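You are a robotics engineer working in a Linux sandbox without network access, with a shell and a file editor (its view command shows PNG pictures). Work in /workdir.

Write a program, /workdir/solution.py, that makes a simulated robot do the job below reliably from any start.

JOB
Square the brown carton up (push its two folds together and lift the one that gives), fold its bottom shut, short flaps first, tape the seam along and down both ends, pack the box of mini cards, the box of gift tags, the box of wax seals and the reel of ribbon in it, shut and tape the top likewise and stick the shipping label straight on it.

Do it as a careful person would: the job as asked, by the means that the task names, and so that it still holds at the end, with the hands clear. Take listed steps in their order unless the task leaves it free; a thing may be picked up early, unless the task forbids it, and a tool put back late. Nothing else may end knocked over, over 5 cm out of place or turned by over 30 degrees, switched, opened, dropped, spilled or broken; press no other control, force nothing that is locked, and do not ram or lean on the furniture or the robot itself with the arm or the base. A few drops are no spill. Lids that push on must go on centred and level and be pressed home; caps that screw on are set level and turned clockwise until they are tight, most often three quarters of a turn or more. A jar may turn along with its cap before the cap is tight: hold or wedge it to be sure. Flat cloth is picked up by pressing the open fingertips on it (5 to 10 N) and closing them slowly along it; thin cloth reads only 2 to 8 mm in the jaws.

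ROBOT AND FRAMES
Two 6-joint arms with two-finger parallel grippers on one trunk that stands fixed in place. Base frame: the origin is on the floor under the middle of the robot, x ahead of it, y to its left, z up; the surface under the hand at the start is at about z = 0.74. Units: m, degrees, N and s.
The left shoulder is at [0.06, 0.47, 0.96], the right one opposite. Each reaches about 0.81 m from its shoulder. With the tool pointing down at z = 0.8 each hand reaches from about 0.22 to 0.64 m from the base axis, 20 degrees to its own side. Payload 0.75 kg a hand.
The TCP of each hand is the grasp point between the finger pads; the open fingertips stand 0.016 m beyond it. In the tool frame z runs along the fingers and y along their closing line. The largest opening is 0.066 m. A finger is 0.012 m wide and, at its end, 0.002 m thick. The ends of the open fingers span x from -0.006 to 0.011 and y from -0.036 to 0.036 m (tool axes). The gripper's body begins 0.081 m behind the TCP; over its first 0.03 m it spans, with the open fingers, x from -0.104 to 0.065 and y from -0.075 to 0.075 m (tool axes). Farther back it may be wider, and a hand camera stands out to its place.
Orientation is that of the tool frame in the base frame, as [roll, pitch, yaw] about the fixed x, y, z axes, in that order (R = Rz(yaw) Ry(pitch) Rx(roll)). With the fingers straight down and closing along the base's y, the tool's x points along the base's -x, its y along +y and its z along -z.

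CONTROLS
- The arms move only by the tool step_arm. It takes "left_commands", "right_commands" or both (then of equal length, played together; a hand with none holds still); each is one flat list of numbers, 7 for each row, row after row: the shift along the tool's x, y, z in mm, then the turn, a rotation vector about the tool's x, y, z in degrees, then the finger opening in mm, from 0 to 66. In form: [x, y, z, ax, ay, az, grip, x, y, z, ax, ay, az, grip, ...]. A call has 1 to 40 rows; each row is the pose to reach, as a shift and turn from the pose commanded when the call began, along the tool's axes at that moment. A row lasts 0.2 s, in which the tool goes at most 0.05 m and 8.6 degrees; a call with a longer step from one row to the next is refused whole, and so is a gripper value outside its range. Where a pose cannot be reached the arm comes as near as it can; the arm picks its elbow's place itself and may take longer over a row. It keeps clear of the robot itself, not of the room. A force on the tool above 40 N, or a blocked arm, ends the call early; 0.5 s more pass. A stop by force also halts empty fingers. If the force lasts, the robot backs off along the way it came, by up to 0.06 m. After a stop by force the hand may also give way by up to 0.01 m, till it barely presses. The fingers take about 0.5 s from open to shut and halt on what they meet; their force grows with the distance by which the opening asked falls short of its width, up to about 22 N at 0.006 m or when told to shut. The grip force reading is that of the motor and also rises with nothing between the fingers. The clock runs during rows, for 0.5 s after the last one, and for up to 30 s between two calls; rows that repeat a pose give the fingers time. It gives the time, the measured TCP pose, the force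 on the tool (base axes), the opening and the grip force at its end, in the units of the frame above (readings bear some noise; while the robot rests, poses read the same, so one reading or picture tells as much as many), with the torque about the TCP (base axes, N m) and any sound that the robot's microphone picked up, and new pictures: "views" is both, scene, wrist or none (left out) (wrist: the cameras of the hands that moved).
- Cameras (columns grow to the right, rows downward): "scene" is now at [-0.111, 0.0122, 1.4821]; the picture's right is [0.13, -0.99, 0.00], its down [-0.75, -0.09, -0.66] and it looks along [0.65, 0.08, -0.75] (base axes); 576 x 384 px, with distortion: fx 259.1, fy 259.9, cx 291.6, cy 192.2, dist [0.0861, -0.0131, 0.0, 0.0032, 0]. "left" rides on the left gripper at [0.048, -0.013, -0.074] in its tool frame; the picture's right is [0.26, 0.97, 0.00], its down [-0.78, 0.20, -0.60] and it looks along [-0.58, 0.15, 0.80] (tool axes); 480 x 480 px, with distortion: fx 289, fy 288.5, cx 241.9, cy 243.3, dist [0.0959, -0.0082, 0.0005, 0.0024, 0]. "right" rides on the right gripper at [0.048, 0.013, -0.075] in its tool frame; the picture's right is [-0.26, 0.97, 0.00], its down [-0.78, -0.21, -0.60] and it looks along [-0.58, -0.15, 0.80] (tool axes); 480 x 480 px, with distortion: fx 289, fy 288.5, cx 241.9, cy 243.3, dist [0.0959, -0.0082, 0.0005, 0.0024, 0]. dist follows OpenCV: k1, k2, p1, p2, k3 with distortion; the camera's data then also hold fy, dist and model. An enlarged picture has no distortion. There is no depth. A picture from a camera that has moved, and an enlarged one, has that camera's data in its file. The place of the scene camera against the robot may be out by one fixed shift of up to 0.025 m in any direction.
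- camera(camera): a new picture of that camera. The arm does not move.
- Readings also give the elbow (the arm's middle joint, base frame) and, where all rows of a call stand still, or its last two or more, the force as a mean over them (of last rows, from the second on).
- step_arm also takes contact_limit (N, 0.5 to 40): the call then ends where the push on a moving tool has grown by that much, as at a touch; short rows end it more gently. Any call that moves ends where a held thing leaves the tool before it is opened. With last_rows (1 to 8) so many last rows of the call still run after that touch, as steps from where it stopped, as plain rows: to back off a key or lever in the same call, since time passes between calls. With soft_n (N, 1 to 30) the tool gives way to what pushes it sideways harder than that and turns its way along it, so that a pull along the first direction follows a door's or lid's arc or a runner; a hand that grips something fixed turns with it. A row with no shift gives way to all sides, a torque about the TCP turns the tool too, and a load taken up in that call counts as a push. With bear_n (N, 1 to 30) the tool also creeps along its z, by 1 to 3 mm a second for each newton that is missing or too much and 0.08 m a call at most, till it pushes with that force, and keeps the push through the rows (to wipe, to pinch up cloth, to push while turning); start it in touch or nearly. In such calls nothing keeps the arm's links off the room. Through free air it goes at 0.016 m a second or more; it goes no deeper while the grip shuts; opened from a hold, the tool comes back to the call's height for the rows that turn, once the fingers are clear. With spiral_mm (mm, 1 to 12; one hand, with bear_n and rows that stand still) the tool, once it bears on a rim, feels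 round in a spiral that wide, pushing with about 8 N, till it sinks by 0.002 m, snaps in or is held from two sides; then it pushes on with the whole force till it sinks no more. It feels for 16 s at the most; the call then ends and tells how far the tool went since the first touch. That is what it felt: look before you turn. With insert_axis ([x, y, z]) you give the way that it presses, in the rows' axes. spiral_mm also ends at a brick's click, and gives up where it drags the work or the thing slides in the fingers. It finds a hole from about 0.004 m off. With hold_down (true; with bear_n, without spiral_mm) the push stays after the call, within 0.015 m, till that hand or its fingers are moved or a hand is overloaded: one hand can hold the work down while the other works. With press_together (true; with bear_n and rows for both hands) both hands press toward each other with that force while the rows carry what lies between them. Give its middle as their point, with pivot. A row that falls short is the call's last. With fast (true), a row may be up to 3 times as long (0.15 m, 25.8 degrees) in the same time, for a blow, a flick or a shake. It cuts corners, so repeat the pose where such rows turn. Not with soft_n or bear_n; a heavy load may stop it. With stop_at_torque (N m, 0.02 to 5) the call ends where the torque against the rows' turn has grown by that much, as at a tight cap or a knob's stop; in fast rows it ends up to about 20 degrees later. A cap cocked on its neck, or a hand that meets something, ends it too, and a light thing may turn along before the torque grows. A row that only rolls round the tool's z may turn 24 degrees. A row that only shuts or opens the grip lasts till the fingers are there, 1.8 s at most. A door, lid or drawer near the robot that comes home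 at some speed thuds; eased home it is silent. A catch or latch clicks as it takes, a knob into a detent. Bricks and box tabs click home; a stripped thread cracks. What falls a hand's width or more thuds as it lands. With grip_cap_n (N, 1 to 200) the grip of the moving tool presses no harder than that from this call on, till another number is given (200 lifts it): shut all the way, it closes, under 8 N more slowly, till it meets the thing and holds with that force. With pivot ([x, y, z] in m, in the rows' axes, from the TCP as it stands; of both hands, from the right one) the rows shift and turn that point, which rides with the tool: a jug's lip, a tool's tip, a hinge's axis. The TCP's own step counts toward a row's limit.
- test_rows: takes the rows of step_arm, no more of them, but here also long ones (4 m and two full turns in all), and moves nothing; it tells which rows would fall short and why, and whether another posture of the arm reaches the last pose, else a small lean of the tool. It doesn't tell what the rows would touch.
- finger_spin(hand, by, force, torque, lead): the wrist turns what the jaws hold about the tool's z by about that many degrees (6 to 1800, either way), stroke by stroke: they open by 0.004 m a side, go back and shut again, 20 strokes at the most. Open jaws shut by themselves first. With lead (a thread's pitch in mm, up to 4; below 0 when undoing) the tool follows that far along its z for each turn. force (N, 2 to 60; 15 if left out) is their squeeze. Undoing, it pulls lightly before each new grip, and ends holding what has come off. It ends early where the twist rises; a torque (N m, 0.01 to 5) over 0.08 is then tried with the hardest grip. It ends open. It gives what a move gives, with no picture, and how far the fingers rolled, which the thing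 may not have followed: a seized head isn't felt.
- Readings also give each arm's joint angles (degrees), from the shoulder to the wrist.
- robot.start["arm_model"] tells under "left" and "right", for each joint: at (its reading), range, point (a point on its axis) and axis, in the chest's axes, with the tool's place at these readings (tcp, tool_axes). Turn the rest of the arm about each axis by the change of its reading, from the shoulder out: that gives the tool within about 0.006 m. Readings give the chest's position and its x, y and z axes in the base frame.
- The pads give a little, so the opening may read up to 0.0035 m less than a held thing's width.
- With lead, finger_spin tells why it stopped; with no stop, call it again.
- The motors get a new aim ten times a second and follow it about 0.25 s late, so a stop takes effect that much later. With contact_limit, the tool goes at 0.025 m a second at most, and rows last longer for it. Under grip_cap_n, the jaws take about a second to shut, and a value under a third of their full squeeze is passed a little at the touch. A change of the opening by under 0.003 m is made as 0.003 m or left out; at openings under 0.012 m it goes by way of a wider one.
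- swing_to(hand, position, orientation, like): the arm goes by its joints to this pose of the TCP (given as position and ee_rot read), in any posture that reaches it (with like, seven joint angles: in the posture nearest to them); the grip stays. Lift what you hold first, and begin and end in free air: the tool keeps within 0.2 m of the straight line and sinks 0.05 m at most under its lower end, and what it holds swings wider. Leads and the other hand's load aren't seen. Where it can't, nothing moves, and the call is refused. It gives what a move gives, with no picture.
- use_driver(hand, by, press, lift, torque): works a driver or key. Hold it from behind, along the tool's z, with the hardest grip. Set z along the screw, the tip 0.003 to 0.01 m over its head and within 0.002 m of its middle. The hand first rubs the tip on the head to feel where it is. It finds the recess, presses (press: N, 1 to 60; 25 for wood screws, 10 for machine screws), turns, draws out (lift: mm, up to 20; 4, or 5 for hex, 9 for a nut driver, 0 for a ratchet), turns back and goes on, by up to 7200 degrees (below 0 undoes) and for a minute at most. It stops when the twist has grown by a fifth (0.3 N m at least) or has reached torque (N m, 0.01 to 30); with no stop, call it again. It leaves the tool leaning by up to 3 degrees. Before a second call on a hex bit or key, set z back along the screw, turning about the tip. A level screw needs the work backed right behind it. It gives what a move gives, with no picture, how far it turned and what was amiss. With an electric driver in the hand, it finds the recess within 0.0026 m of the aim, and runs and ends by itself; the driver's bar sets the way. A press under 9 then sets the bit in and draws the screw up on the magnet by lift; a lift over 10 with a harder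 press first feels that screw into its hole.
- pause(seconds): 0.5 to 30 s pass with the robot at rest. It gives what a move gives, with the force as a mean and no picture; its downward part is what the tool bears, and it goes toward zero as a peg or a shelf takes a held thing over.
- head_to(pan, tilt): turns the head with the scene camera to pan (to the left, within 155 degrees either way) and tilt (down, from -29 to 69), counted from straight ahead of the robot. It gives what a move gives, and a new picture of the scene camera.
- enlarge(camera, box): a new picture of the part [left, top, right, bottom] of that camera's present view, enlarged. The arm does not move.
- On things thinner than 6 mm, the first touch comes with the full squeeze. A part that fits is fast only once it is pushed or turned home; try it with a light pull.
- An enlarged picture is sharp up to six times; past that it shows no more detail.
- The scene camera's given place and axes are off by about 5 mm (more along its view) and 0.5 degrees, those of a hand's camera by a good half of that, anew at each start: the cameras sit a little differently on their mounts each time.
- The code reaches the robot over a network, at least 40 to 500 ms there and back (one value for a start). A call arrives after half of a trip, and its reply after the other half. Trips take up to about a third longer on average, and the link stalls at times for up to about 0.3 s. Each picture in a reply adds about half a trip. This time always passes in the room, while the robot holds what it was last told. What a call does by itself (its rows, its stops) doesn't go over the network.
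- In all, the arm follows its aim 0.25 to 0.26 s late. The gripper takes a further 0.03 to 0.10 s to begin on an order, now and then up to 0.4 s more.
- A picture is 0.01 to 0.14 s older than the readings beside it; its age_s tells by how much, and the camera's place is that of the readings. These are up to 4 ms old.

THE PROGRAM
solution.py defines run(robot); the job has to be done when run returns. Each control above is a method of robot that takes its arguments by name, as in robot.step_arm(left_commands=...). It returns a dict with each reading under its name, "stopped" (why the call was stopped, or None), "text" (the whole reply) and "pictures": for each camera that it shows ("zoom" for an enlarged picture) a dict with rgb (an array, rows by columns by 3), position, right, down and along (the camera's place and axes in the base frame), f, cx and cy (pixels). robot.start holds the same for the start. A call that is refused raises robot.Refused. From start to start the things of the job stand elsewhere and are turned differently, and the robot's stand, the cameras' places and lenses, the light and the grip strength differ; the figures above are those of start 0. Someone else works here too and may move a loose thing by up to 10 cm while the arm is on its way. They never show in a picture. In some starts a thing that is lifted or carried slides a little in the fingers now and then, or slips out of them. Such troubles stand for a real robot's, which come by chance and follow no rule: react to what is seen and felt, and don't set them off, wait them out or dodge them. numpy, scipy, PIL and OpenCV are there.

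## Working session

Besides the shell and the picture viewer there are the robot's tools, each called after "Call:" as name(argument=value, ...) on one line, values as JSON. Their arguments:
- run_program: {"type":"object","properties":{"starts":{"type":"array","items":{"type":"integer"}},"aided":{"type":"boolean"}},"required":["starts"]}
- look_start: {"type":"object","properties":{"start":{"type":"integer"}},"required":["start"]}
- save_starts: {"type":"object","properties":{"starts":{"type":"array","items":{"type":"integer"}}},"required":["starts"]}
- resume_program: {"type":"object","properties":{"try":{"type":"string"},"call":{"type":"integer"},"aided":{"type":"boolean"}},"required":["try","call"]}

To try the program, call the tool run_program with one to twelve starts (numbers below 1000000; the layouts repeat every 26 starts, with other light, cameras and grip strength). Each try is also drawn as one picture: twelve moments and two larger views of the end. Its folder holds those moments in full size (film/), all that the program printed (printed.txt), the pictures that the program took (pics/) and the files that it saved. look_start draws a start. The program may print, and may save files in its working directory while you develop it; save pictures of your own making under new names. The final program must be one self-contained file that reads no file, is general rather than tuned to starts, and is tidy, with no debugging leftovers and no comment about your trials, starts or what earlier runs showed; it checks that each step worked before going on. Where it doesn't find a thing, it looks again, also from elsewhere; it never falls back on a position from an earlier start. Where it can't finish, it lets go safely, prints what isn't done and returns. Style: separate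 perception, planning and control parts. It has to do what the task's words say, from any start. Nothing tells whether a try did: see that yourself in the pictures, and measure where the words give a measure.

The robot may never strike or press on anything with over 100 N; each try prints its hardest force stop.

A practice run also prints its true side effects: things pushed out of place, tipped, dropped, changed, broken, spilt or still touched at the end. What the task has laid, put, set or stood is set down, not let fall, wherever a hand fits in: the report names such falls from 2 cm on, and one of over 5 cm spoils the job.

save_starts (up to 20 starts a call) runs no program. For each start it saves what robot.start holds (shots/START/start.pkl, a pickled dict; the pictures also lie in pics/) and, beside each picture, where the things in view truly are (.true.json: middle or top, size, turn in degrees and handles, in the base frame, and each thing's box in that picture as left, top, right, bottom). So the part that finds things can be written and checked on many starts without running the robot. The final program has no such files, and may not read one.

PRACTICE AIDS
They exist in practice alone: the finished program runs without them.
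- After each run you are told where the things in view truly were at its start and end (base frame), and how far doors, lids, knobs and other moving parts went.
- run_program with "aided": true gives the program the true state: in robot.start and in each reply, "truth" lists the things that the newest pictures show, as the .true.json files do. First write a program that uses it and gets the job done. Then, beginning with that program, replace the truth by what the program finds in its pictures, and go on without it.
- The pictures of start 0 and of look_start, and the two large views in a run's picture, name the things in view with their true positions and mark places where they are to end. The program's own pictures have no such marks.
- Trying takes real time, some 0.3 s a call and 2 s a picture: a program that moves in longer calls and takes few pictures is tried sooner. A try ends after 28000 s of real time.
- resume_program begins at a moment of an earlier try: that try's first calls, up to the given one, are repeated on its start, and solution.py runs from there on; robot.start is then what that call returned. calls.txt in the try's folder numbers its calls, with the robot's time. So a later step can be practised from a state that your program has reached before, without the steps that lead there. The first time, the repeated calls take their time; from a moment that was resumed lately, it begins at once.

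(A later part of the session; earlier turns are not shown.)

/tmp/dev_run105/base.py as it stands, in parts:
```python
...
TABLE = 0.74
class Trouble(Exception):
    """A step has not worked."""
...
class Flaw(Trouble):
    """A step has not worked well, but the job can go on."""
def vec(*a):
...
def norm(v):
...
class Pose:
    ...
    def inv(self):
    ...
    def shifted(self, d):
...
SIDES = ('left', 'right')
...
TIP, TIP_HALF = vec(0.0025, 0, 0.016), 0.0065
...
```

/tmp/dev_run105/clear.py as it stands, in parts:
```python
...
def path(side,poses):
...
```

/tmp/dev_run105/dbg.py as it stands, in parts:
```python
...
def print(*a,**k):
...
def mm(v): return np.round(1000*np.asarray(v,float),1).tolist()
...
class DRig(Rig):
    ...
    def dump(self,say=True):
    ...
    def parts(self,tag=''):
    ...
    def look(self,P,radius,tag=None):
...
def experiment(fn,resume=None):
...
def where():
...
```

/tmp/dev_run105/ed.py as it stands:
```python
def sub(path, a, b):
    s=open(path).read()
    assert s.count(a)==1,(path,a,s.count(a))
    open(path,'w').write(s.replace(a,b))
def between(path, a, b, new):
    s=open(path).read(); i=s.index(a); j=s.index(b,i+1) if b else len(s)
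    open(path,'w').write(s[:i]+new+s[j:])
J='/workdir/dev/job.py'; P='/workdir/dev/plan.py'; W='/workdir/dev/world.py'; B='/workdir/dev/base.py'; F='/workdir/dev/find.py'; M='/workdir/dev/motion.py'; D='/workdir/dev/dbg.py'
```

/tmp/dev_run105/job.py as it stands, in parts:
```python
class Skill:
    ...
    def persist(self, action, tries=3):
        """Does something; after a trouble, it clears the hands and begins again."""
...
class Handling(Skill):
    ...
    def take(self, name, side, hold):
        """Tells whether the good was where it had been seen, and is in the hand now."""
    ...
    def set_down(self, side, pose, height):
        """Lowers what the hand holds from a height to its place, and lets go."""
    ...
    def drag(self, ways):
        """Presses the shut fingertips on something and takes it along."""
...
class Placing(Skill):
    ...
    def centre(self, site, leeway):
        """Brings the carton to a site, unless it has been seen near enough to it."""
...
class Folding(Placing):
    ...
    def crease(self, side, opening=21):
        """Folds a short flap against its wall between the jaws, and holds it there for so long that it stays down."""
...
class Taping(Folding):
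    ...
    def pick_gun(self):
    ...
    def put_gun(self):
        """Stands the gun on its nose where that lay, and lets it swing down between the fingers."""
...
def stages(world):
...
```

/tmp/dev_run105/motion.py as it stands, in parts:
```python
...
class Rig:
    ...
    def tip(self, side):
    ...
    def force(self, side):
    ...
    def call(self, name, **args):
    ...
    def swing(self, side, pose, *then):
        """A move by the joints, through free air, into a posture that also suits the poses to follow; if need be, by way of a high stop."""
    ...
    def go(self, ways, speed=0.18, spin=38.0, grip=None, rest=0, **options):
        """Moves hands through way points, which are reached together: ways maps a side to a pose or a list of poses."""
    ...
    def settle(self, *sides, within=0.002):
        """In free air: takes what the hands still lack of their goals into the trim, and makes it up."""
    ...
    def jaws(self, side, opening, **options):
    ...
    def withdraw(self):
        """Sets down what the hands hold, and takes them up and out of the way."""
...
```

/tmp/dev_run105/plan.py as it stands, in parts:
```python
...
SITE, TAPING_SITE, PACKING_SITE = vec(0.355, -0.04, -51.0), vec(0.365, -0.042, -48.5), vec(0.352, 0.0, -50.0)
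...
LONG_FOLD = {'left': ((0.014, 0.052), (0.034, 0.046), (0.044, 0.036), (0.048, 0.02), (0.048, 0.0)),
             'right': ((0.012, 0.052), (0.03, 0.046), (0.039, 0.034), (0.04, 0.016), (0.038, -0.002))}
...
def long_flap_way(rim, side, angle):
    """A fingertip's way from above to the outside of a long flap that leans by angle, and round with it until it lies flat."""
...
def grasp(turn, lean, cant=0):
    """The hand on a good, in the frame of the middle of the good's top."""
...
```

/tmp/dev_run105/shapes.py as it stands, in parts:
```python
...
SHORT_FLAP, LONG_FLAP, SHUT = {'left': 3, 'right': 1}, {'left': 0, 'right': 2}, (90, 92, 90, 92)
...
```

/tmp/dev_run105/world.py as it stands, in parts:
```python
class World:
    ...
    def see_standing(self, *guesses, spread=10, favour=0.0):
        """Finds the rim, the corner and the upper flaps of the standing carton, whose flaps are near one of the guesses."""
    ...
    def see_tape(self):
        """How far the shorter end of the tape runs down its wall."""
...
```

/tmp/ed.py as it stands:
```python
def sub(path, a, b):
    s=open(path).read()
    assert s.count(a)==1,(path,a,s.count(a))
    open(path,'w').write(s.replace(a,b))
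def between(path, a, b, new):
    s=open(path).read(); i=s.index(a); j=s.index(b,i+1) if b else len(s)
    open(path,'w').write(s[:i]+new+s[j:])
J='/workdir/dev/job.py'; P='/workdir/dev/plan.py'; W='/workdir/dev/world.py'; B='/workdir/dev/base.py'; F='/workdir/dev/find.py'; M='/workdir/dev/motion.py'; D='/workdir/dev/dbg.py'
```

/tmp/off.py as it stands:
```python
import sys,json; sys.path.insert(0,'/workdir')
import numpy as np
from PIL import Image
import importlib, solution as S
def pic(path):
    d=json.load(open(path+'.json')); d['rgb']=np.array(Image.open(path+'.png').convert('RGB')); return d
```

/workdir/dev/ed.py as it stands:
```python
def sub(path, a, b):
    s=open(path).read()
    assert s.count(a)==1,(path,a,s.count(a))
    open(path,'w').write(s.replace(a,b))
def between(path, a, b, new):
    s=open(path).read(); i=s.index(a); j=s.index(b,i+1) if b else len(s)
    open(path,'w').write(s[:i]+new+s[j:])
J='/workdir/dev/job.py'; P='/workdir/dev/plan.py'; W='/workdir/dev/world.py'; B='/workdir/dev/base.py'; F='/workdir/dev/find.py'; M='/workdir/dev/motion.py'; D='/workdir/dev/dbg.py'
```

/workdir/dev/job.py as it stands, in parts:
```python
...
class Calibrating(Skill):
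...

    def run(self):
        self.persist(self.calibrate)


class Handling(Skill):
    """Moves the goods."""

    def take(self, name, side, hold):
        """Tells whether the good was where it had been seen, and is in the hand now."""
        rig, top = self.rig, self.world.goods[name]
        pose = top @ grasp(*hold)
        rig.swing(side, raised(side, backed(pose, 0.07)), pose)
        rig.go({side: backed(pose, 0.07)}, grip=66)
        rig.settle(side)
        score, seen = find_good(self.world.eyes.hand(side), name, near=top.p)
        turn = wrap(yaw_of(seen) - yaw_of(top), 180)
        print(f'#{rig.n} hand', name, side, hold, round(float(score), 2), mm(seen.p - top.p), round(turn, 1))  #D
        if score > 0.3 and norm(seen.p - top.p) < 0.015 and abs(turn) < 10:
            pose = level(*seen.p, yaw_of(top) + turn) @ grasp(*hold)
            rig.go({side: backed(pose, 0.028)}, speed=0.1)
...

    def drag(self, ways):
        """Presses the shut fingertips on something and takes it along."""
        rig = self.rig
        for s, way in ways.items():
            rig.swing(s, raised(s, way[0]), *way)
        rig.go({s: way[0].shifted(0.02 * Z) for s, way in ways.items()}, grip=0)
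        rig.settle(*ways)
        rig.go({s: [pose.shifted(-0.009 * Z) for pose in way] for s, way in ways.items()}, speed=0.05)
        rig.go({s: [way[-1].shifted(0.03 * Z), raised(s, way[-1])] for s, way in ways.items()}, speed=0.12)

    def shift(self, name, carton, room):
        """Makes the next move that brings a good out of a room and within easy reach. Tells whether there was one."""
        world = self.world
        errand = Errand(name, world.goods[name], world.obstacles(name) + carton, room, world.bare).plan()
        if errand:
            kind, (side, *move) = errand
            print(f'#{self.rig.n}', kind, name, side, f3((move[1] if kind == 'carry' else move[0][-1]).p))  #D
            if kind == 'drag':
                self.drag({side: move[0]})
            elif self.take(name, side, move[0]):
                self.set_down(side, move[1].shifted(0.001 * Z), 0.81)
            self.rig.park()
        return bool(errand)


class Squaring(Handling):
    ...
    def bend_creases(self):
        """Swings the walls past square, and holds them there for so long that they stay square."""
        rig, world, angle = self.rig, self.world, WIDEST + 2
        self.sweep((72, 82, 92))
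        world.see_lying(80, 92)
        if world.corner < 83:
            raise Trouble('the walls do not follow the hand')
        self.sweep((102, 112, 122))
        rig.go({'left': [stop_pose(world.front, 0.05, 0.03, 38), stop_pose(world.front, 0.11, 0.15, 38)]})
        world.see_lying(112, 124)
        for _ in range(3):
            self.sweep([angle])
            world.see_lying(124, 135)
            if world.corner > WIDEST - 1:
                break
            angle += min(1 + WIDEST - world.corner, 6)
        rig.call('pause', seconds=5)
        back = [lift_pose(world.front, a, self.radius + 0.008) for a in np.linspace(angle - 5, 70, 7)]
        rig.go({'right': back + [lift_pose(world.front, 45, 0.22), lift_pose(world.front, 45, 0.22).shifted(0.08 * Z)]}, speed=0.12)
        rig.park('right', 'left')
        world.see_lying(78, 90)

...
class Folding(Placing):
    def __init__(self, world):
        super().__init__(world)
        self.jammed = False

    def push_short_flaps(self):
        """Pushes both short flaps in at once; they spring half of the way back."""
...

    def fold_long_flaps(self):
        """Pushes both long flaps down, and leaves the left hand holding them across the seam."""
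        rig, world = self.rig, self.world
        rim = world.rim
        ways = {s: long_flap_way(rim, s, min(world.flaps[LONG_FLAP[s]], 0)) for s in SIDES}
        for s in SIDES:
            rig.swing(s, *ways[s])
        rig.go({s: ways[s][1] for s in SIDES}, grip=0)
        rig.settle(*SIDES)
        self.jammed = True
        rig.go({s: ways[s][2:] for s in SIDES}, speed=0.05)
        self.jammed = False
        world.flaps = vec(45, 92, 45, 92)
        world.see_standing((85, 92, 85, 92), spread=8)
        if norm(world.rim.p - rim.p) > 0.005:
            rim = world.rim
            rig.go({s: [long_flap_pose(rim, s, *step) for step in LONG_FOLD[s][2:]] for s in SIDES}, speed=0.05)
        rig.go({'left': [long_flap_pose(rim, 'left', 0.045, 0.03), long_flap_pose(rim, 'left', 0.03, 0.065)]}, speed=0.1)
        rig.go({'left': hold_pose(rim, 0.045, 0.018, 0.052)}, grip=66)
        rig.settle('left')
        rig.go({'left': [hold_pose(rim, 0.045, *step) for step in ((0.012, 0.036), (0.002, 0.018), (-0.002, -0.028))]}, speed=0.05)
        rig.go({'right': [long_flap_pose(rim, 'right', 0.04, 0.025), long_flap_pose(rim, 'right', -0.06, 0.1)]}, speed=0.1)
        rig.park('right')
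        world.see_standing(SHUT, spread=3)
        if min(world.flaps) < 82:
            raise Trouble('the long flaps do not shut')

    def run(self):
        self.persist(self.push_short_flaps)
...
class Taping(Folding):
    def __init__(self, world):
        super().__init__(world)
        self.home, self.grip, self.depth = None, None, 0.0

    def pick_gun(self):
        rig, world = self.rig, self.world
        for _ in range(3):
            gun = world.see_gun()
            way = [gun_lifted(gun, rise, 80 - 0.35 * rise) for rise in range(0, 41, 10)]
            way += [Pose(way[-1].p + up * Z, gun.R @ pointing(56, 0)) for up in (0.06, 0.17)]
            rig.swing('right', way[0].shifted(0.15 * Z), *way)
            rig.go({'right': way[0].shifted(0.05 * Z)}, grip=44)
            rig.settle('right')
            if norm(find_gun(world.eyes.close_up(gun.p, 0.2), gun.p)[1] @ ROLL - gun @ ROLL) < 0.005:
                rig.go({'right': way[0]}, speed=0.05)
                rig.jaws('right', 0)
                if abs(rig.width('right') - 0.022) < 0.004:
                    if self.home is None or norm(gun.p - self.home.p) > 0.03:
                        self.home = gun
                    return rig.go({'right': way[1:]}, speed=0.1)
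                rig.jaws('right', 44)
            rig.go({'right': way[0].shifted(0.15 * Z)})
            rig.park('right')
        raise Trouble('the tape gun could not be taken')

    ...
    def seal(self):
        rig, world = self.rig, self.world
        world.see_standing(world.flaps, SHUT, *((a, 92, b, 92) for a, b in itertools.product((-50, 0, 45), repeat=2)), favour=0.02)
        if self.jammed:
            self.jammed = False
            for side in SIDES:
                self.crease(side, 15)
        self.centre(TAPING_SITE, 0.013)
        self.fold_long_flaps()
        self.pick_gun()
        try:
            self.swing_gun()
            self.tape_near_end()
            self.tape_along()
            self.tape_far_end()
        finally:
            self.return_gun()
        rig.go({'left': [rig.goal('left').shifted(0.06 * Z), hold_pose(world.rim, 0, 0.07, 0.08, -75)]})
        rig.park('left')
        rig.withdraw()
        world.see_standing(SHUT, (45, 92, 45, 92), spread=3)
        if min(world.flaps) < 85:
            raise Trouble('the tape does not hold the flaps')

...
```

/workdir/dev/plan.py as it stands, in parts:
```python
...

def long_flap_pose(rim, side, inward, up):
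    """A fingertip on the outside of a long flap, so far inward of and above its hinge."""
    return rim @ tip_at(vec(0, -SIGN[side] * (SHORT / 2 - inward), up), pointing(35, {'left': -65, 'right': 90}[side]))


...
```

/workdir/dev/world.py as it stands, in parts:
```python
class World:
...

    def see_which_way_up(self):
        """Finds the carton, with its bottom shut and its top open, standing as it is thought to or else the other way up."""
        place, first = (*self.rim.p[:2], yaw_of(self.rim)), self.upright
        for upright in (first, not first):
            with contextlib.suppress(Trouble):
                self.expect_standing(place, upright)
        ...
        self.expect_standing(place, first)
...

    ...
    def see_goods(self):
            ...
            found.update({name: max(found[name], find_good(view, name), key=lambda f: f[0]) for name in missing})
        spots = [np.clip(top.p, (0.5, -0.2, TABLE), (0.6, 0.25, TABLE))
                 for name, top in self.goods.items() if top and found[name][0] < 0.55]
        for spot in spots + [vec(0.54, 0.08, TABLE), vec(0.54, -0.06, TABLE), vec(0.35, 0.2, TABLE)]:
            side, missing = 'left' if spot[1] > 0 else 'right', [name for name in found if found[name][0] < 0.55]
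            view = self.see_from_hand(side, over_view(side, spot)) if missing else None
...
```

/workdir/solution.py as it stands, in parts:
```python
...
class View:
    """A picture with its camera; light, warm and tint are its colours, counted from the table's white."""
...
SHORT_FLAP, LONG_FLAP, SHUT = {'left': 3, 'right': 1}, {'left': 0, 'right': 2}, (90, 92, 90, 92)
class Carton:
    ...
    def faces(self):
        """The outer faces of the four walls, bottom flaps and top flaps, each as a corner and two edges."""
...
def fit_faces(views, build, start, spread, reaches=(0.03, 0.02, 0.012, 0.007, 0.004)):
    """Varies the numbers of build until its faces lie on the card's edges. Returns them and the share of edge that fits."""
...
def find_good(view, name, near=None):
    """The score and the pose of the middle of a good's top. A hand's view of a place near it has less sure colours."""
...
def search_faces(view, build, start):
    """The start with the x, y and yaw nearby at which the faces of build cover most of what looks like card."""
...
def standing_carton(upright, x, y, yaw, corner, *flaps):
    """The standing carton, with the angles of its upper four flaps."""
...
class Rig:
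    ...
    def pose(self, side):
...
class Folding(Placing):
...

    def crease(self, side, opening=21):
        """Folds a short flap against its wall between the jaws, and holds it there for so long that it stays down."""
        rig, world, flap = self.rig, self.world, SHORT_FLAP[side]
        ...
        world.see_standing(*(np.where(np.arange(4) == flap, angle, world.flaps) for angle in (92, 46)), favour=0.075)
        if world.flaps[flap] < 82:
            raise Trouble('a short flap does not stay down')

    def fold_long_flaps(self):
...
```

```bash
cd /workdir; cat > /tmp/e1.py <<'EOF'
import sys; sys.path.insert(0,'/workdir/dev')
from ed import *
sub(J,"rig.call('pause', seconds=5)","rig.call('pause', seconds=18)")
# goods
sub(J,'''    """Moves the goods."""

''','''    """Moves the goods."""

    def __init__(self, world):
        super().__init__(world)
        self.dragged = []

''')
sub(J,'''    def drag(self, ways):
        """Presses the shut fingertips on something and takes it along."""
        rig = self.rig
''','''    def drag(self, ways):
        """Presses the shut fingertips on something and takes it along; harder, if they have been at this spot before."""
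        rig, spot = self.rig, next(iter(ways.values()))[0] @ TIP
        depth = 0.009 + 0.005 * min(sum(norm(spot - earlier) < 0.012 for earlier in self.dragged), 3)
        self.dragged.append(spot)
''')
sub(J,"pose.shifted(-0.009 * Z) for pose in way] for s, way in ways.items()}, speed=0.05)","pose.shifted(-depth * Z) for pose in way] for s, way in ways.items()}, speed=0.05)")
sub(J,'''                self.drag({side: move[0]})
            elif self.take(name, side, move[0]):
                self.set_down(side, move[1].shifted(0.001 * Z), 0.81)
''','''                self.drag({side: move[0]})
                world.goods[name] = world.goods[name].shifted(move[0][-1].p - move[0][0].p)
            elif self.take(name, side, move[0]):
                self.set_down(side, move[1].shifted(0.001 * Z), 0.81)
                world.goods[name] = move[1] @ grasp(*move[0]).inv()
''')
sub(W,'''        spots = [np.clip(top.p, (0.5, -0.2, TABLE), (0.6, 0.25, TABLE))
                 for name, top in self.goods.items() if top and found[name][0] < 0.55]
        for spot in spots + [vec(0.54, 0.08, TABLE), vec(0.54, -0.06, TABLE), vec(0.35, 0.2, TABLE)]:
''','''        spots = [np.clip(top.p, (0.33 if top.p[1] > 0.2 else 0.5, -0.2, TABLE), (0.6, 0.33, TABLE))
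                 for name, top in self.goods.items() if top and found[name][0] < 0.55]
        for spot in spots + [vec(x, y, TABLE) for x, y in ((0.54, 0.08), (0.54, -0.06), (0.35, 0.2), (0.33, 0.33), (0.54, 0.3))]:
''')
# long flaps
sub(J,'''        self.jammed = False

    def push_short_flaps''','''        self.jammed, self.leaders = False, itertools.cycle(SIDES)

    def push_short_flaps''')
between(J,"    def fold_long_flaps(self):","        rig.go({'left': [long_flap_pose(rim, 'left', 0.045, 0.03)",'''    def fold_in_turn(self, ways, first):
        """Folds one long flap, with the other hand backing the wall, and pins it; that keeps the short flaps out of the other's way."""
        rig, second = self.rig, SIDES[SIDES.index(first) - 1]
        down, up = ([long_flap_pose(self.world.rim, second, *step) for step in steps] for steps in (TO_WALL, FROM_WALL))
        rig.go({s: ways[s][2:-len(LONG_FOLD[s])] for s in SIDES}, speed=0.05)
        rig.go({second: down}, speed=0.05)
        fold_note(self.world, 'backed')  #D
        rig.go({first: ways[first][-len(LONG_FOLD[first]):] + [ways[first][-1].shifted(-0.014 * Z)]}, speed=0.05)
        fold_note(self.world, 'pinned')  #D
        rig.go({second: up + ways[second][-len(LONG_FOLD[second]):]}, speed=0.05)

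    def fold_long_flaps(self):
        """Pushes both long flaps down, in turn if they have jammed before, and leaves the left hand holding them across the seam."""
        rig, world = self.rig, self.world
        rim, folded = world.rim, world.folded()
        ways = {s: long_flap_way(rim, s, min(world.flaps[LONG_FLAP[s]], 0)) for s in SIDES}
        for s in SIDES:
            rig.swing(s, *ways[s])
        rig.go({s: ways[s][1] for s in SIDES}, grip=0)
        rig.settle(*SIDES)
        if self.jammed and len(folded) < 2:
            self.fold_in_turn(ways, folded[0] if folded else next(self.leaders))
        else:
            self.jammed = True
            rig.go({s: ways[s][2:] for s in SIDES}, speed=0.05)
            world.flaps = vec(45, 92, 45, 92)
        world.see_standing((85, 92, 85, 92), spread=8)
        if norm(world.rim.p - rim.p) > 0.025:
            raise Trouble('a long flap does not fold')
        if norm(world.rim.p - rim.p) > 0.005:
            rim = world.rim
            rig.go({s: [long_flap_pose(rim, s, *step) for step in LONG_FOLD[s][2:]] for s in SIDES}, speed=0.05)
''')
sub(J,'''            raise Trouble('the long flaps do not shut')
''','''            raise Trouble('the long flaps do not shut')
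        self.jammed = False
''')
sub(J,"            rig.go({s: ways[s][2:] for s in SIDES}, speed=0.05)\n            world.flaps = vec(45, 92, 45, 92)\n","            rig.go({s: ways[s][2:] for s in SIDES}, speed=0.05)\n        world.flaps = vec(45, 92, 45, 92)\n")
sub(J,'''        if self.jammed:
            self.jammed = False
            for side in SIDES:
                self.crease(side, 15)
        self.centre(TAPING_SITE, 0.013)
''','''        self.centre(TAPING_SITE, 0.013)
        if self.jammed and not world.folded():
            for side in SIDES:
                self.crease(side, 15)
''')
sub(W,'''    def see_which_way_up(self):''','''    def folded(self):
        """The sides whose long flaps lean well inward."""
        return [s for s in SIDES if self.flaps[LONG_FLAP[s]] > 25]

    def see_which_way_up(self):''')
sub(P,'''

def long_flap_pose(rim, side, inward, up):''','''TO_WALL, FROM_WALL = ((-0.022, 0.035), (-0.022, -0.02), (-0.005, -0.02)), ((-0.022, -0.01), (-0.035, 0.045), (-0.005, 0.054))


def long_flap_pose(rim, side, inward, up):''')
# gun
sub(J,"self.home, self.grip, self.depth = None, None, 0.0","self.home, self.astray, self.grip, self.depth = None, False, None, 0.0")
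sub(J,'''                    if self.home is None or norm(gun.p - self.home.p) > 0.03:
                        self.home = gun
''','''                    if self.home is None or norm(gun.p - self.home.p) > 0.03 and not self.astray:
                        self.home = gun
                    self.astray = True
''')
sub(J,'''        rig.jaws('right', 44)
        rig.go({'right': way[-1].shifted(0.12 * Z)}, speed=0.12)
''','''        rig.jaws('right', 44)
        self.astray = False
        rig.go({'right': way[-1].shifted(0.12 * Z)}, speed=0.12)
''')
sub(J,'''    def run(self):
        for _ in range(3):
            self.persist(self.seal, 4)
            if self.world.see_tape() > 0.03:
                return
        raise Flaw('the tape does not run down both ends')
''','''    def retrieve_gun(self):
        """Takes the gun back to its place, if it has left the hand elsewhere."""
        try:
            if self.astray:
                self.pick_gun()
                self.put_gun()
        except Trouble as trouble:
            self.rig.withdraw()
            print('The tape gun is not back in its place, as %s.' % trouble)

    def run(self):
        for _ in range(3):
            self.persist(self.seal, 5)
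            self.retrieve_gun()
            if self.world.see_tape() > 0.03:
                return
        raise Flaw('the tape does not run down both ends')
''')
EOF
python3 /tmp/e1.py && python3 dev/final.py; grep -n "^SIDES\|^SIGN" dev/*.py; cat dev/mk.sh; ls runs/105_start136/pics | grep png | tail -12 | tr '\n' ' '
```

```text
undefined []
unused []
2184 lines; 0 over 140; 24 over 130
dev/base.py:131:SIDES = ('left', 'right')
dev/base.py:133:SIGN = {'left': -1.0, 'right': 1.0}
#!/bin/bash
# usage: mk.sh experiment.py
cd /workdir; cat dev/base.py dev/camera.py dev/shapes.py dev/find.py dev/plan.py dev/motion.py dev/eyes.py dev/world.py dev/job.py dev/dbg.py "$@" > solution.py; python3 -m py_compile solution.py; python3 -m pyflakes solution.py 2>/dev/null | grep undefined
exit 0
374_scene.png 375_zoom.png 376_scene.png 377_zoom.png 378_scene.png 379_zoom.png 380_zoom.png 383_left.png 387_left.png 391_left.png 396_right.png 400_left.png 
```

```bash
cd /workdir; cat > /tmp/e2.py <<'EOF'
import sys; sys.path.insert(0,'/workdir/dev')
from ed import *
sub(J,"        if self.jammed and len(folded) < 2:\n            self.fold_in_turn(ways, folded[0] if folded else next(self.leaders))",
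      "        if self.jammed and (world.upright or len(folded) == 1):\n            self.fold_in_turn(ways, folded[0] if len(folded) == 1 else next(self.leaders))")
sub(J,'''    def crease(self, side, opening=21):
        """Folds a short flap against its wall between the jaws, and holds it there for so long that it stays down."""''',
'''    def crease(self, side, opening):
        """Folds a short flap against its wall between the jaws, and holds it there for long. Returns the angle at which it stays."""''')
sub(J,'''        if world.flaps[flap] < 82:
            raise Trouble('a short flap does not stay down')
''','''        return world.flaps[flap]
''')
sub(J,'''        for side in SIDES:
            self.persist(lambda: self.crease(side))
''','''        for side in SIDES:
            angles = (self.persist(lambda: self.crease(side, opening)) for opening in (21, 18, 15))
            if not any(angle > 82 for angle in angles) and self.world.flaps[SHORT_FLAP[side]] < 65:
                raise Trouble('a short flap does not stay down')
''')
EOF
python3 /tmp/e2.py && python3 dev/final.py; cat > /tmp/t10.py <<'EOF'
exec(open('/tmp/off.py').read())
from solution import *
d='/workdir/runs/105_start133/pics/'
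for n,st in ((590,(0.42,0.03,-55)),(606,TAPING_SITE),(625,(0.42,0.03,-55)),(642,TAPING_SITE)):
    v=View(pic(d+f'{n}_zoom'))
    st=search_faces(v,lambda x:standing_carton(True,*x).faces(),np.array((*st,90,45,92,0,92.)))[:3] if n in (590,625) else st
    for a,b in ((45,45),(45,0),(45,-50),(0,0),(0,45)):
        x,sh=fit_faces([v],lambda x:standing_carton(True,*x).faces(),(*st,90,a,92,b,92),(0.015,0.015,6,5,10,10,10,10))
        print(n,(a,b),np.round(x[:2],3),np.round(x[2:]),round(sh,2))
d='/workdir/runs/105_start136/pics/'
for n in (383,387,391,400):
    v=View(pic(d+f'{n}_left')); s,p=find_good(v,'box of wax seals',near=vec(0.33,0.33,TABLE)); print(n,np.round(v.pose.p,2),round(s,2),np.round(p.p,3))
EOF
python3 /tmp/t10.py
```

```text
undefined []
unused []
2185 lines; 0 over 140; 25 over 130
590 (45, 45) [0.435 0.026] [-55.  90.  45.  92.  45.  92.] 0.53
590 (45, 0) [0.435 0.025] [-55.  89.  44.  83. -20.  92.] 0.78
590 (45, -50) [0.437 0.026] [-56.  90.  45.  84. -25.  93.] 0.65
590 (0, 0) [0.436 0.025] [-55.  89.   0.  92. -20.  90.] 0.6
590 (0, 45) [0.437 0.026] [-55.  89.  -0.  94.  45.  90.] 0.47
606 (45, 45) [ 0.358 -0.035] [-50.  90.  44.  91.  45.  94.] 0.62
606 (45, 0) [ 0.359 -0.035] [-50.  90.  44.  84.  -0.  94.] 0.61
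606 (45, -50) [ 0.358 -0.036] [-51.  89.  44.  84. -50.  95.] 0.59
606 (0, 0) [ 0.36  -0.035] [-50.  90.   0.  88.  -1.  96.] 0.42
606 (0, 45) [ 0.359 -0.035] [-50.  90.   0.  92.  45.  95.] 0.44
625 (45, 45) [0.438 0.027] [-58.  90.  48.  92.  45.  92.] 0.54
625 (45, 0) [0.438 0.026] [-57.  90.  48.  83. -20.  92.] 0.73
625 (45, -50) [0.438 0.025] [-59.  87.  47.  85. -50.  92.] 0.5
625 (0, 0) [0.438 0.026] [-57.  90.  -0.  94. -19.  92.] 0.59
625 (0, 45) [0.439 0.027] [-56.  90.  -0.  95.  45.  92.] 0.5
642 (45, 45) [ 0.355 -0.036] [-49.  90.  47.  92.  45.  94.] 0.61
642 (45, 0) [ 0.356 -0.037] [-49.  90.  48.  84.  -0.  94.] 0.59
642 (45, -50) [ 0.355 -0.038] [-50.  89.  47.  83. -50.  95.] 0.57
642 (0, 0) [ 0.358 -0.037] [-49.  90.  -0.  88.   0.  94.] 0.42
642 (0, 45) [ 0.356 -0.037] [-49.  90.   0.  88.  45.  93.] 0.47
383 [0.36 0.48 1.01] 0.14 [0.265 0.413 0.77 ]
387 [0.36 0.48 1.01] 0.14 [0.265 0.413 0.77 ]
391 [0.4  0.31 1.01] 0.0 [0.085 0.085 0.77 ]
400 [0.21 0.43 1.01] 0.67 [0.27  0.423 0.77 ]
```

```bash
cd /workdir; cat >> dev/dbg.py <<'EOF'
def fold_note(J,tag):
    g=J.rig; g.look(J.rim.p,0.18); g.parts(tag)
    print('    tips',*[mm(J.rim.inv()@g.tip(s)) for s in SIDES],'F',*[(J.rim.R.T@g.force(s)).round(0).tolist() for s in SIDES])
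EOF
cat > exp/wj.py <<'EOF'
def tape_note(S,tag,s=0.0,radius=0.19): pass
def carry_note(J,tag): pass
def label_note(J,tag=''): pass
def whole(g,J):
    names='calibrate square short tape turn pack'.split(); st=stages(J); steps=[(n,s.run) for n,(_,s) in zip(names,st)]
    F,T=st[6][1],st[7][1]
    def weak():
        F.persist(F.push_short_flaps); F.crease('left',21); F.crease('right',28)
    def fold():
        for k in range(4):
            J.see_standing(J.flaps, SHUT, *((a, 92, b, 92) for a, b in itertools.product((-50, 0, 45), repeat=2)), favour=0.02)
            T.centre(TAPING_SITE, 0.013); was=T.jammed
            try:
                T.fold_long_flaps(); print('FOLDED, in turn:',was)
                if was: return
                T.jammed=True
            except Trouble as e: print('TROUBLE',e,where())
            g.withdraw()
    steps+=[('weak',weak),('fold',fold)]
    for name,step in steps:
        print(f'=== {name} from call {g.n} t={g.last["t"]}')
        try: step()
        except Flaw as f: print('FLAW',f)
        g.dump(False)
    g.withdraw()
run=experiment(whole)
EOF
dev/mk.sh exp/wj.py
```

```text
(no output)
```

Call:
run_program(starts=[133,136,130,129], aided=true)

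```text
start 133: the program ran to its end; ended at 898 s after 448 calls; force stops 0; side effects: none; picture: runs/106_start133/film.png
truly, at the start (base frame, m): brown carton middle [0.387, -0.062, 0.741], turned -58.0 degrees; box of mini cards middle [0.629, -0.114, 0.757], turned -98.0 degrees; brown carton inside top [0.349, -0.086, 0.813], turned -58.0 degrees; box of gift tags middle [0.316, 0.131, 0.754], turned -94.0 degrees; box of wax seals middle [0.459, 0.201, 0.755], turned -14.0 degrees; reel of ribbon middle [0.507, 0.106, 0.754], turned 3.0 degrees; shipping label middle [0.685, -0.349, 0.815], turned -103.0 degrees; brown carton back bottom flap middle [0.389, -0.226, 0.75], turned to 0.0 degrees (shut 90.0, open 0.0); brown carton back wall middle [0.462, -0.181, 0.75], turned to 178.0 degrees (shut 90.0, open 0.0); brown carton front bottom flap middle [0.315, -0.108, 0.741], turned to 0.0 degrees (shut 90.0, open 0.0); brown carton back top flap middle [0.534, -0.135, 0.75], turned to 0.0 degrees (shut 90.0, open 0.0); brown carton left bottom flap middle [0.302, -0.08, 0.747], turned to 0.0 degrees (shut 90.0, open 0.0); brown carton left wall middle [0.371, -0.037, 0.747], turned to 2.0 degrees (shut 90.0, open 0.0); brown carton left top flap middle [0.44, 0.007, 0.747], turned to 0.0 degrees (shut 90.0, open 0.0); brown carton front top flap middle [0.459, -0.017, 0.741], turned to 0.0 degrees (shut 90.0, open 0.0); blue tape gun middle [0.512, -0.514, 0.769], turned -1.0 degrees
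truly, at the end (base frame, m): brown carton middle [0.387, 0.048, 0.791], turned -52.0 degrees; box of mini cards middle [0.649, -0.003, 0.757], turned -106.0 degrees; brown carton inside top [0.331, 0.003, 0.747], turned -52.0 degrees; box of gift tags middle [0.292, 0.391, 0.754], turned 1.0 degrees; box of wax seals middle [0.459, 0.201, 0.755], turned -14.0 degrees; reel of ribbon middle [0.278, 0.301, 0.754], turned -87.0 degrees; shipping label middle [0.685, -0.349, 0.815], turned -103.0 degrees; brown carton left top flap middle [0.259, 0.094, 0.87], turned to -24.6 degrees (shut 90.0, open 0.0); brown carton back top flap middle [0.255, -0.059, 0.865], turned to -48.7 degrees (shut 90.0, open 0.0); brown carton right top flap middle [0.404, -0.088, 0.87], turned to -24.0 degrees (shut 90.0, open 0.0); blue tape gun middle [0.509, -0.519, 0.769], turned -1.0 degrees
truly, parts that move: brown carton back bottom flap turns from 90 (shut) to 0 (open) degrees: 0 at the start, -10.6 to 90.8 on the way, 90.5 at the end; brown carton back wall turns from 90 (shut) to 0 (open) degrees: 178 at the start, 45 to 178 on the way, 90.6 at the end; brown carton front bottom flap turns from 90 (shut) to 0 (open) degrees: 0 at the start, 0 to 90.9 on the way, 90.6 at the end; brown carton back top flap turns from 90 (shut) to 0 (open) degrees: 0 at the start, -96.3 to 1.7 on the way, -48.7 at the end; brown carton left bottom flap turns from 90 (shut) to 0 (open) degrees: 0 at the start, 0 to 156.5 on the way, 94.1 at the end; brown carton left wall turns from 90 (shut) to 0 (open) degrees: 2 at the start, 2 to 135 on the way, 89.4 at the end; brown carton left top flap turns from 90 (shut) to 0 (open) degrees: 0 at the start, -69 to 0.2 on the way, -24.6 at the end; brown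 carton front top flap turns from 90 (shut) to 0 (open) degrees: 0 at the start, -109.3 to 3.6 on the way, -55 at the end

start 136: the program ran to its end; ended at 1437 s after 934 calls; force stops 0; side effects: none; picture: runs/106_start136/film.png
truly, at the start (base frame, m): box of mini cards middle [0.584, 0.3, 0.757], turned -97.0 degrees; brown carton inside top [0.421, -0.024, 0.813], turned 100.0 degrees; box of gift tags middle [0.339, 0.309, 0.754], turned 127.0 degrees; box of wax seals middle [0.467, 0.273, 0.755], turned -109.0 degrees; reel of ribbon middle [0.545, 0.146, 0.754], turned 2.0 degrees; shipping label middle [0.499, -0.265, 0.815], turned -79.0 degrees; brown carton back wall middle [0.352, 0.106, 0.75], turned to 178.0 degrees (shut 90.0, open 0.0); brown carton back bottom flap middle [0.436, 0.121, 0.75], turned to 0.0 degrees (shut 90.0, open 0.0); brown carton back top flap middle [0.268, 0.091, 0.75], turned to 0.0 degrees (shut 90.0, open 0.0); brown carton left top flap middle [0.301, -0.076, 0.747], turned to 0.0 degrees (shut 90.0, open 0.0); brown carton front top flap middle [0.293, -0.047, 0.741], turned to 0.0 degrees (shut 90.0, open 0.0); brown carton left wall middle [0.382, -0.062, 0.747], turned to 2.0 degrees (shut 90.0, open 0.0); brown carton left bottom flap middle [0.463, -0.047, 0.747], turned to 0.0 degrees (shut 90.0, open 0.0); brown carton front bottom flap middle [0.461, -0.017, 0.741], turned to 0.0 degrees (shut 90.0, open 0.0); pack of tissue paper middle [0.485, 0.45, 0.748], turned 2.0 degrees; label feeder middle [0.531, -0.258, 0.777], turned -79.0 degrees
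truly, at the end (base frame, m): brown carton middle [0.401, 0.048, 0.791], turned -54.0 degrees; box of mini cards middle [0.33, 0.022, 0.763], turned -145.0 degrees; brown carton inside top [0.343, 0.006, 0.747], turned -54.0 degrees; box of gift tags middle [0.368, -0.036, 0.76], turned 35.0 degrees; box of wax seals middle [0.37, 0.022, 0.793], turned -144.0 degrees; reel of ribbon middle [0.368, 0.423, 0.77], turned 92.0 degrees; shipping label middle [0.499, -0.265, 0.815], turned -79.0 degrees; brown carton left top flap middle [0.274, 0.1, 0.868], turned to -31.5 degrees (shut 90.0, open 0.0); blue tape gun middle [0.457, -0.425, 0.769], turned 6.0 degrees; pack of tissue paper middle [0.485, 0.45, 0.748], turned 2.0 degrees; brown carton right top flap middle [0.416, -0.094, 0.868], turned to -31.5 degrees (shut 90.0, open 0.0); brown carton back top flap middle [0.266, -0.058, 0.863], turned to -52.7 degrees (shut 90.0, open 0.0); pack of backing boards middle [0.45, -0.595, 0.749], turned -2.0 degrees
truly, parts that move: brown carton back wall turns from 90 (shut) to 0 (open) degrees: 178 at the start, 45 to 178 on the way, 92.7 at the end; brown carton back bottom flap turns from 90 (shut) to 0 (open) degrees: 0 at the start, -8.5 to 90.4 on the way, 90.1 at the end; brown carton back top flap turns from 90 (shut) to 0 (open) degrees: 0 at the start, -105.5 to 4.5 on the way, -52.7 at the end; brown carton left top flap turns from 90 (shut) to 0 (open) degrees: 0 at the start, -67.4 to 0.4 on the way, -31.5 at the end; brown carton front top flap turns from 90 (shut) to 0 (open) degrees: 0 at the start, -110.7 to 3.6 on the way, -55.4 at the end; brown carton left wall turns from 90 (shut) to 0 (open) degrees: 2 at the start, 2 to 135 on the way, 87.3 at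 the end; brown carton left bottom flap turns from 90 (shut) to 0 (open) degrees: 0 at the start, 0 to 156.2 on the way, 89.9 at the end; brown carton front bottom flap turns from 90 (shut) to 0 (open) degrees: 0 at the start, -0.1 to 90.5 on the way, 90.2 at the end

start 130: the program ran to its end; ended at 1278 s after 646 calls; force stops 0; side effects: none; picture: runs/106_start130/film.png
truly, at the start (base frame, m): box of mini cards middle [0.415, 0.158, 0.757], turned 94.0 degrees; brown carton inside top [0.279, -0.056, 0.813], turned -62.0 degrees; box of gift tags middle [0.315, 0.252, 0.754], turned 62.0 degrees; box of wax seals middle [0.575, 0.158, 0.755], turned -81.0 degrees; reel of ribbon middle [0.528, -0.03, 0.754], turned -16.0 degrees; shipping label middle [0.631, -0.293, 0.815], turned -82.0 degrees; brown carton left top flap middle [0.377, 0.03, 0.747], turned to 0.0 degrees (shut 90.0, open 0.0); brown carton left bottom flap middle [0.232, -0.046, 0.747], turned to 0.0 degrees (shut 90.0, open 0.0); brown carton front bottom flap middle [0.243, -0.075, 0.741], turned to 0.0 degrees (shut 90.0, open 0.0); brown carton left wall middle [0.305, -0.008, 0.747], turned to 2.0 degrees (shut 90.0, open 0.0); brown carton back bottom flap middle [0.308, -0.199, 0.75], turned to 0.0 degrees (shut 90.0, open 0.0); brown carton front top flap middle [0.394, 0.005, 0.741], turned to 0.0 degrees (shut 90.0, open 0.0); brown carton back wall middle [0.384, -0.159, 0.75], turned to 178.0 degrees (shut 90.0, open 0.0); brown carton back top flap middle [0.459, -0.119, 0.75], turned to 0.0 degrees (shut 90.0, open 0.0); pack of tissue paper middle [0.485, 0.4, 0.748], turned 2.0 degrees; carton leaflet middle [0.742, 0.028, 0.873], turned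 -91.0 degrees
truly, at the end (base frame, m): brown carton middle [0.422, 0.019, 0.791], turned -47.0 degrees; box of wax seals middle [0.393, -0.009, 0.792], turned 43.0 degrees; reel of ribbon middle [0.346, -0.057, 0.791], turned -86.0 degrees; shipping label middle [0.631, -0.293, 0.815], turned -82.0 degrees; blue tape gun middle [0.465, -0.474, 0.769], turned 14.0 degrees; pack of tissue paper middle [0.485, 0.4, 0.748], turned 2.0 degrees; brown carton back top flap middle [0.337, -0.063, 0.866], turned to 46.9 degrees (shut 90.0, open 0.0)
truly, parts that move: brown carton left top flap turns from 90 (shut) to 0 (open) degrees: 0 at the start, -66.6 to 153.2 on the way, 92.9 at the end; brown carton left bottom flap turns from 90 (shut) to 0 (open) degrees: 0 at the start, 0 to 157 on the way, 89.7 at the end; brown carton front bottom flap turns from 90 (shut) to 0 (open) degrees: 0 at the start, 0 to 91 on the way, 90 at the end; brown carton left wall turns from 90 (shut) to 0 (open) degrees: 2 at the start, 2 to 135 on the way, 89.2 at the end; brown carton back bottom flap turns from 90 (shut) to 0 (open) degrees: 0 at the start, -7.1 to 90.8 on the way, 90 at the end; brown carton front top flap turns from 90 (shut) to 0 (open) degrees: 0 at the start, -107.8 to 90.5 on the way, 46 at the end; brown carton back wall turns from 90 (shut) to 0 (open) degrees: 178 at the start, 45 to 178 on the way, 90.8 at the end; brown carton back top flap turns from 90 (shut) to 0 (open) degrees: 0 at the start, -100.9 to 90.6 on the way, 46.9 at the end

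start 129: the program ran to its end; ended at 1025 s after 546 calls; force stops 0; side effects: none; picture: runs/106_start129/film.png
truly, at the start (base frame, m): brown carton middle [0.37, -0.004, 0.741], turned -69.0 degrees; box of mini cards middle [0.37, 0.226, 0.757], turned 90.0 degrees; brown carton inside top [0.329, -0.02, 0.813], turned -69.0 degrees; box of gift tags middle [0.6, 0.236, 0.754], turned -33.0 degrees; box of wax seals middle [0.471, 0.212, 0.755], turned -157.0 degrees; reel of ribbon middle [0.554, 0.074, 0.754], turned -123.0 degrees; shipping label middle [0.628, -0.237, 0.815], turned -90.0 degrees; brown carton back bottom flap middle [0.34, -0.165, 0.75], turned to 0.0 degrees (shut 90.0, open 0.0); brown carton back wall middle [0.42, -0.135, 0.75], turned to 178.0 degrees (shut 90.0, open 0.0); brown carton front bottom flap middle [0.29, -0.034, 0.741], turned to 0.0 degrees (shut 90.0, open 0.0); brown carton left top flap middle [0.436, 0.054, 0.747], turned to 0.0 degrees (shut 90.0, open 0.0); brown carton left bottom flap middle [0.283, -0.005, 0.747], turned to 0.0 degrees (shut 90.0, open 0.0); brown carton left wall middle [0.36, 0.024, 0.747], turned to 2.0 degrees (shut 90.0, open 0.0); brown carton front top flap middle [0.45, 0.027, 0.741], turned to 0.0 degrees (shut 90.0, open 0.0); brown carton back top flap middle [0.5, -0.104, 0.75], turned to 0.0 degrees (shut 90.0, open 0.0); pack of tissue paper middle [0.535, 0.45, 0.748], turned 2.0 degrees
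truly, at the end (base frame, m): brown carton middle [0.42, 0.015, 0.791], turned -49.0 degrees; box of wax seals middle [0.39, -0.008, 0.793], turned -139.0 degrees; reel of ribbon middle [0.344, -0.05, 0.792], turned 159.0 degrees; shipping label middle [0.628, -0.237, 0.815], turned -90.0 degrees; blue tape gun middle [0.493, -0.441, 0.769], turned 7.0 degrees; brown carton back top flap middle [0.332, -0.062, 0.866], turned to 46.6 degrees (shut 90.0, open 0.0)
truly, parts that move: brown carton back bottom flap turns from 90 (shut) to 0 (open) degrees: 0 at the start, -8.6 to 91 on the way, 90 at the end; brown carton back wall turns from 90 (shut) to 0 (open) degrees: 178 at the start, 45 to 178 on the way, 90.5 at the end; brown carton front bottom flap turns from 90 (shut) to 0 (open) degrees: 0 at the start, 0 to 91.2 on the way, 90 at the end; brown carton left top flap turns from 90 (shut) to 0 (open) degrees: 0 at the start, -67.5 to 149.9 on the way, 91 at the end; brown carton left bottom flap turns from 90 (shut) to 0 (open) degrees: 0 at the start, 0 to 154.8 on the way, 89.7 at the end; brown carton left wall turns from 90 (shut) to 0 (open) degrees: 2 at the start, 2 to 135 on the way, 89.5 at the end; brown carton front top flap turns from 90 (shut) to 0 (open) degrees: 0 at the start, -107.6 to 90.4 on the way, 46.6 at the end; brown carton back top flap turns from 90 (shut) to 0 (open) degrees: 0 at the start, -108.4 to 90.5 on the way, 46.6 at the end
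```

```bash
cd /workdir; for s in 133 136; do echo "== $s"; awk '/=== pack/{p=1} p' runs/106_start$s/log.txt | cut -c1-210 | awk '!(/standing/)' | head -42; done
```

```text
== 133
=== pack from call 401 t=788.5
#405 goods [(0.85, [0.6546, -0.0061], 74), (0.9, [0.2979, 0.3939], 0), (0.64, [0.4633, 0.2012], -15), (0.89, [0.2846, 0.3039], 0)]
#424 goods [(0.85, [0.6546, -0.0061], 74), (0.9, [0.2979, 0.3939], 0), (0.63, [0.4632, 0.2013], -15), (0.89, [0.2846, 0.3039], 0)]
#424 TROUBLE the box of mini cards is out of reach ['<lambda>:2074', 'pack:2068']
#428 goods [(0.85, [0.6546, -0.0061], 74), (0.9, [0.2979, 0.3939], 0), (0.63, [0.4632, 0.2013], -15), (0.89, [0.2846, 0.3039], 0)]
#432 goods [(0.85, [0.6546, -0.0061], 74), (0.9, [0.2979, 0.3939], 0), (0.63, [0.4632, 0.2013], -15), (0.89, [0.2846, 0.3039], 0)]
#432 TROUBLE the box of mini cards is out of reach ['<lambda>:2074', 'pack:2068']
#436 goods [(0.85, [0.6546, -0.0061], 74), (0.9, [0.2979, 0.3939], 0), (0.63, [0.4632, 0.2013], -15), (0.89, [0.2846, 0.3039], 0)]
#440 goods [(0.85, [0.6546, -0.0061], 74), (0.9, [0.2979, 0.3939], 0), (0.62, [0.4632, 0.2013], -15), (0.89, [0.2846, 0.3039], 0)]
#440 TROUBLE the box of mini cards is out of reach ['<lambda>:2074', 'pack:2068']
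#444 goods [(0.85, [0.6546, -0.0061], 74), (0.9, [0.2979, 0.3939], 0), (0.63, [0.4632, 0.2013], -15), (0.89, [0.2846, 0.3039], 0)]
#448 goods [(0.85, [0.6546, -0.0061], 74), (0.9, [0.2979, 0.3939], 0), (0.63, [0.4632, 0.2013], -15), (0.89, [0.2846, 0.3039], 0)]
FAILED Trouble('the box of mini cards is out of reach') ['run:2074', 'persist:1459', '<lambda>:2074', 'pack:2068']
wall 1780 s, sim 892.1 calls 448
== 136
=== pack from call 515 t=962.6
#523 goods [(0.58, [0.5906, 0.3046], 81), (0.88, [0.2806, 0.3312], 0), (0.85, [0.2812, 0.4179], -89), (0.87, [0.3826, 0.4339], 0)]
#529 hand box of mini cards left (180, 2, 0) 0.83 [-0.8, -2.1, 0.0] 0.0
   width 0.0542
#552 goods [(0.88, [0.2806, 0.3312], 0), (0.84, [0.2812, 0.4179], -89), (0.87, [0.3826, 0.4339], 0)]
#558 hand box of gift tags left (0, 2, 0) 0.9 [0.6, 0.6, 0.0] 0.0
   width 0.0441
#581 goods [(0.84, [0.2812, 0.4179], -89), (0.87, [0.3826, 0.4339], 0)]
#587 hand box of wax seals left (0, 2, 0) 0.85 [0.6, -0.1, 0.0] -1.0
   width 0.048
#605 goods [(0.87, [0.3826, 0.4339], 0)]
#611 hand reel of ribbon left (0, 2, 0) 0.34 [-12.8, -13.5, 0.0] 0.0
#618 goods [(0.87, [0.3826, 0.4339], 0)]
#623 hand reel of ribbon left (0, 2, 0) 0.33 [-12.1, -13.5, 0.0] 0.0
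#630 goods [(0.87, [0.3826, 0.4339], 0)]
#634 hand reel of ribbon left (0, 2, 0) 0.33 [-12.1, -14.2, 0.0] 0.0
#641 goods [(0.87, [0.3826, 0.4339], 0)]
#647 hand reel of ribbon left (0, 2, 0) 0.34 [-12.1, -13.4, 0.0] 0.0
#654 goods [(0.87, [0.3826, 0.4339], 0)]
#658 hand reel of ribbon left (0, 2, 0) 0.33 [-12.1, -13.5, 0.0] 0.0
#665 goods [(0.87, [0.3826, 0.4339], 0)]
#671 hand reel of ribbon left (0, 2, 0) 0.34 [-12.8, -13.5, 0.0] 0.0
#678 goods [(0.87, [0.3826, 0.4339], 0)]
#682 hand reel of ribbon left (0, 2, 0) 0.33 [-12.1, -14.2, 0.0] 0.0
#683 TROUBLE the reel of ribbon could not be taken ['<lambda>:2074', 'pack:2070']
#690 goods [(0.87, [0.3826, 0.4339], 0)]
#695 hand reel of ribbon left (0, 2, 0) 0.33 [-12.1, -14.1, 0.0] 0.0
#700 goods [(0.87, [0.3826, 0.4339], 0)]
#706 hand reel of ribbon left (0, 2, 0) 0.33 [-12.1, -13.5, 0.0] 0.0
#713 goods [(0.87, [0.3826, 0.4339], 0)]
#718 hand reel of ribbon left (0, 2, 0) 0.33 [-12.1, -13.5, 0.0] 0.0
#725 goods [(0.87, [0.3826, 0.4339], 0)]
#730 hand reel of ribbon left (0, 2, 0) 0.34 [-12.1, -13.5, 0.0] 0.0
#737 goods [(0.87, [0.3826, 0.4339], 0)]
#741 hand reel of ribbon left (0, 2, 0) 0.33 [-12.1, -13.4, 0.0] 0.0
#748 goods [(0.87, [0.3826, 0.4339], 0)]
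#752 hand reel of ribbon left (0, 2, 0) 0.33 [-11.4, -14.1, 0.0] 0.0
#759 goods [(0.87, [0.3826, 0.4339], 0)]
#764 hand reel of ribbon left (0, 2, 0) 0.33 [-12.1, -14.1, 0.0] 0.0
#765 TROUBLE the reel of ribbon could not be taken ['<lambda>:2074', 'pack:2070']
#772 goods [(0.87, [0.3826, 0.4339], 0)]
#777 hand reel of ribbon left (0, 2, 0) 0.34 [-12.1, -14.2, 0.0] 0.0
```

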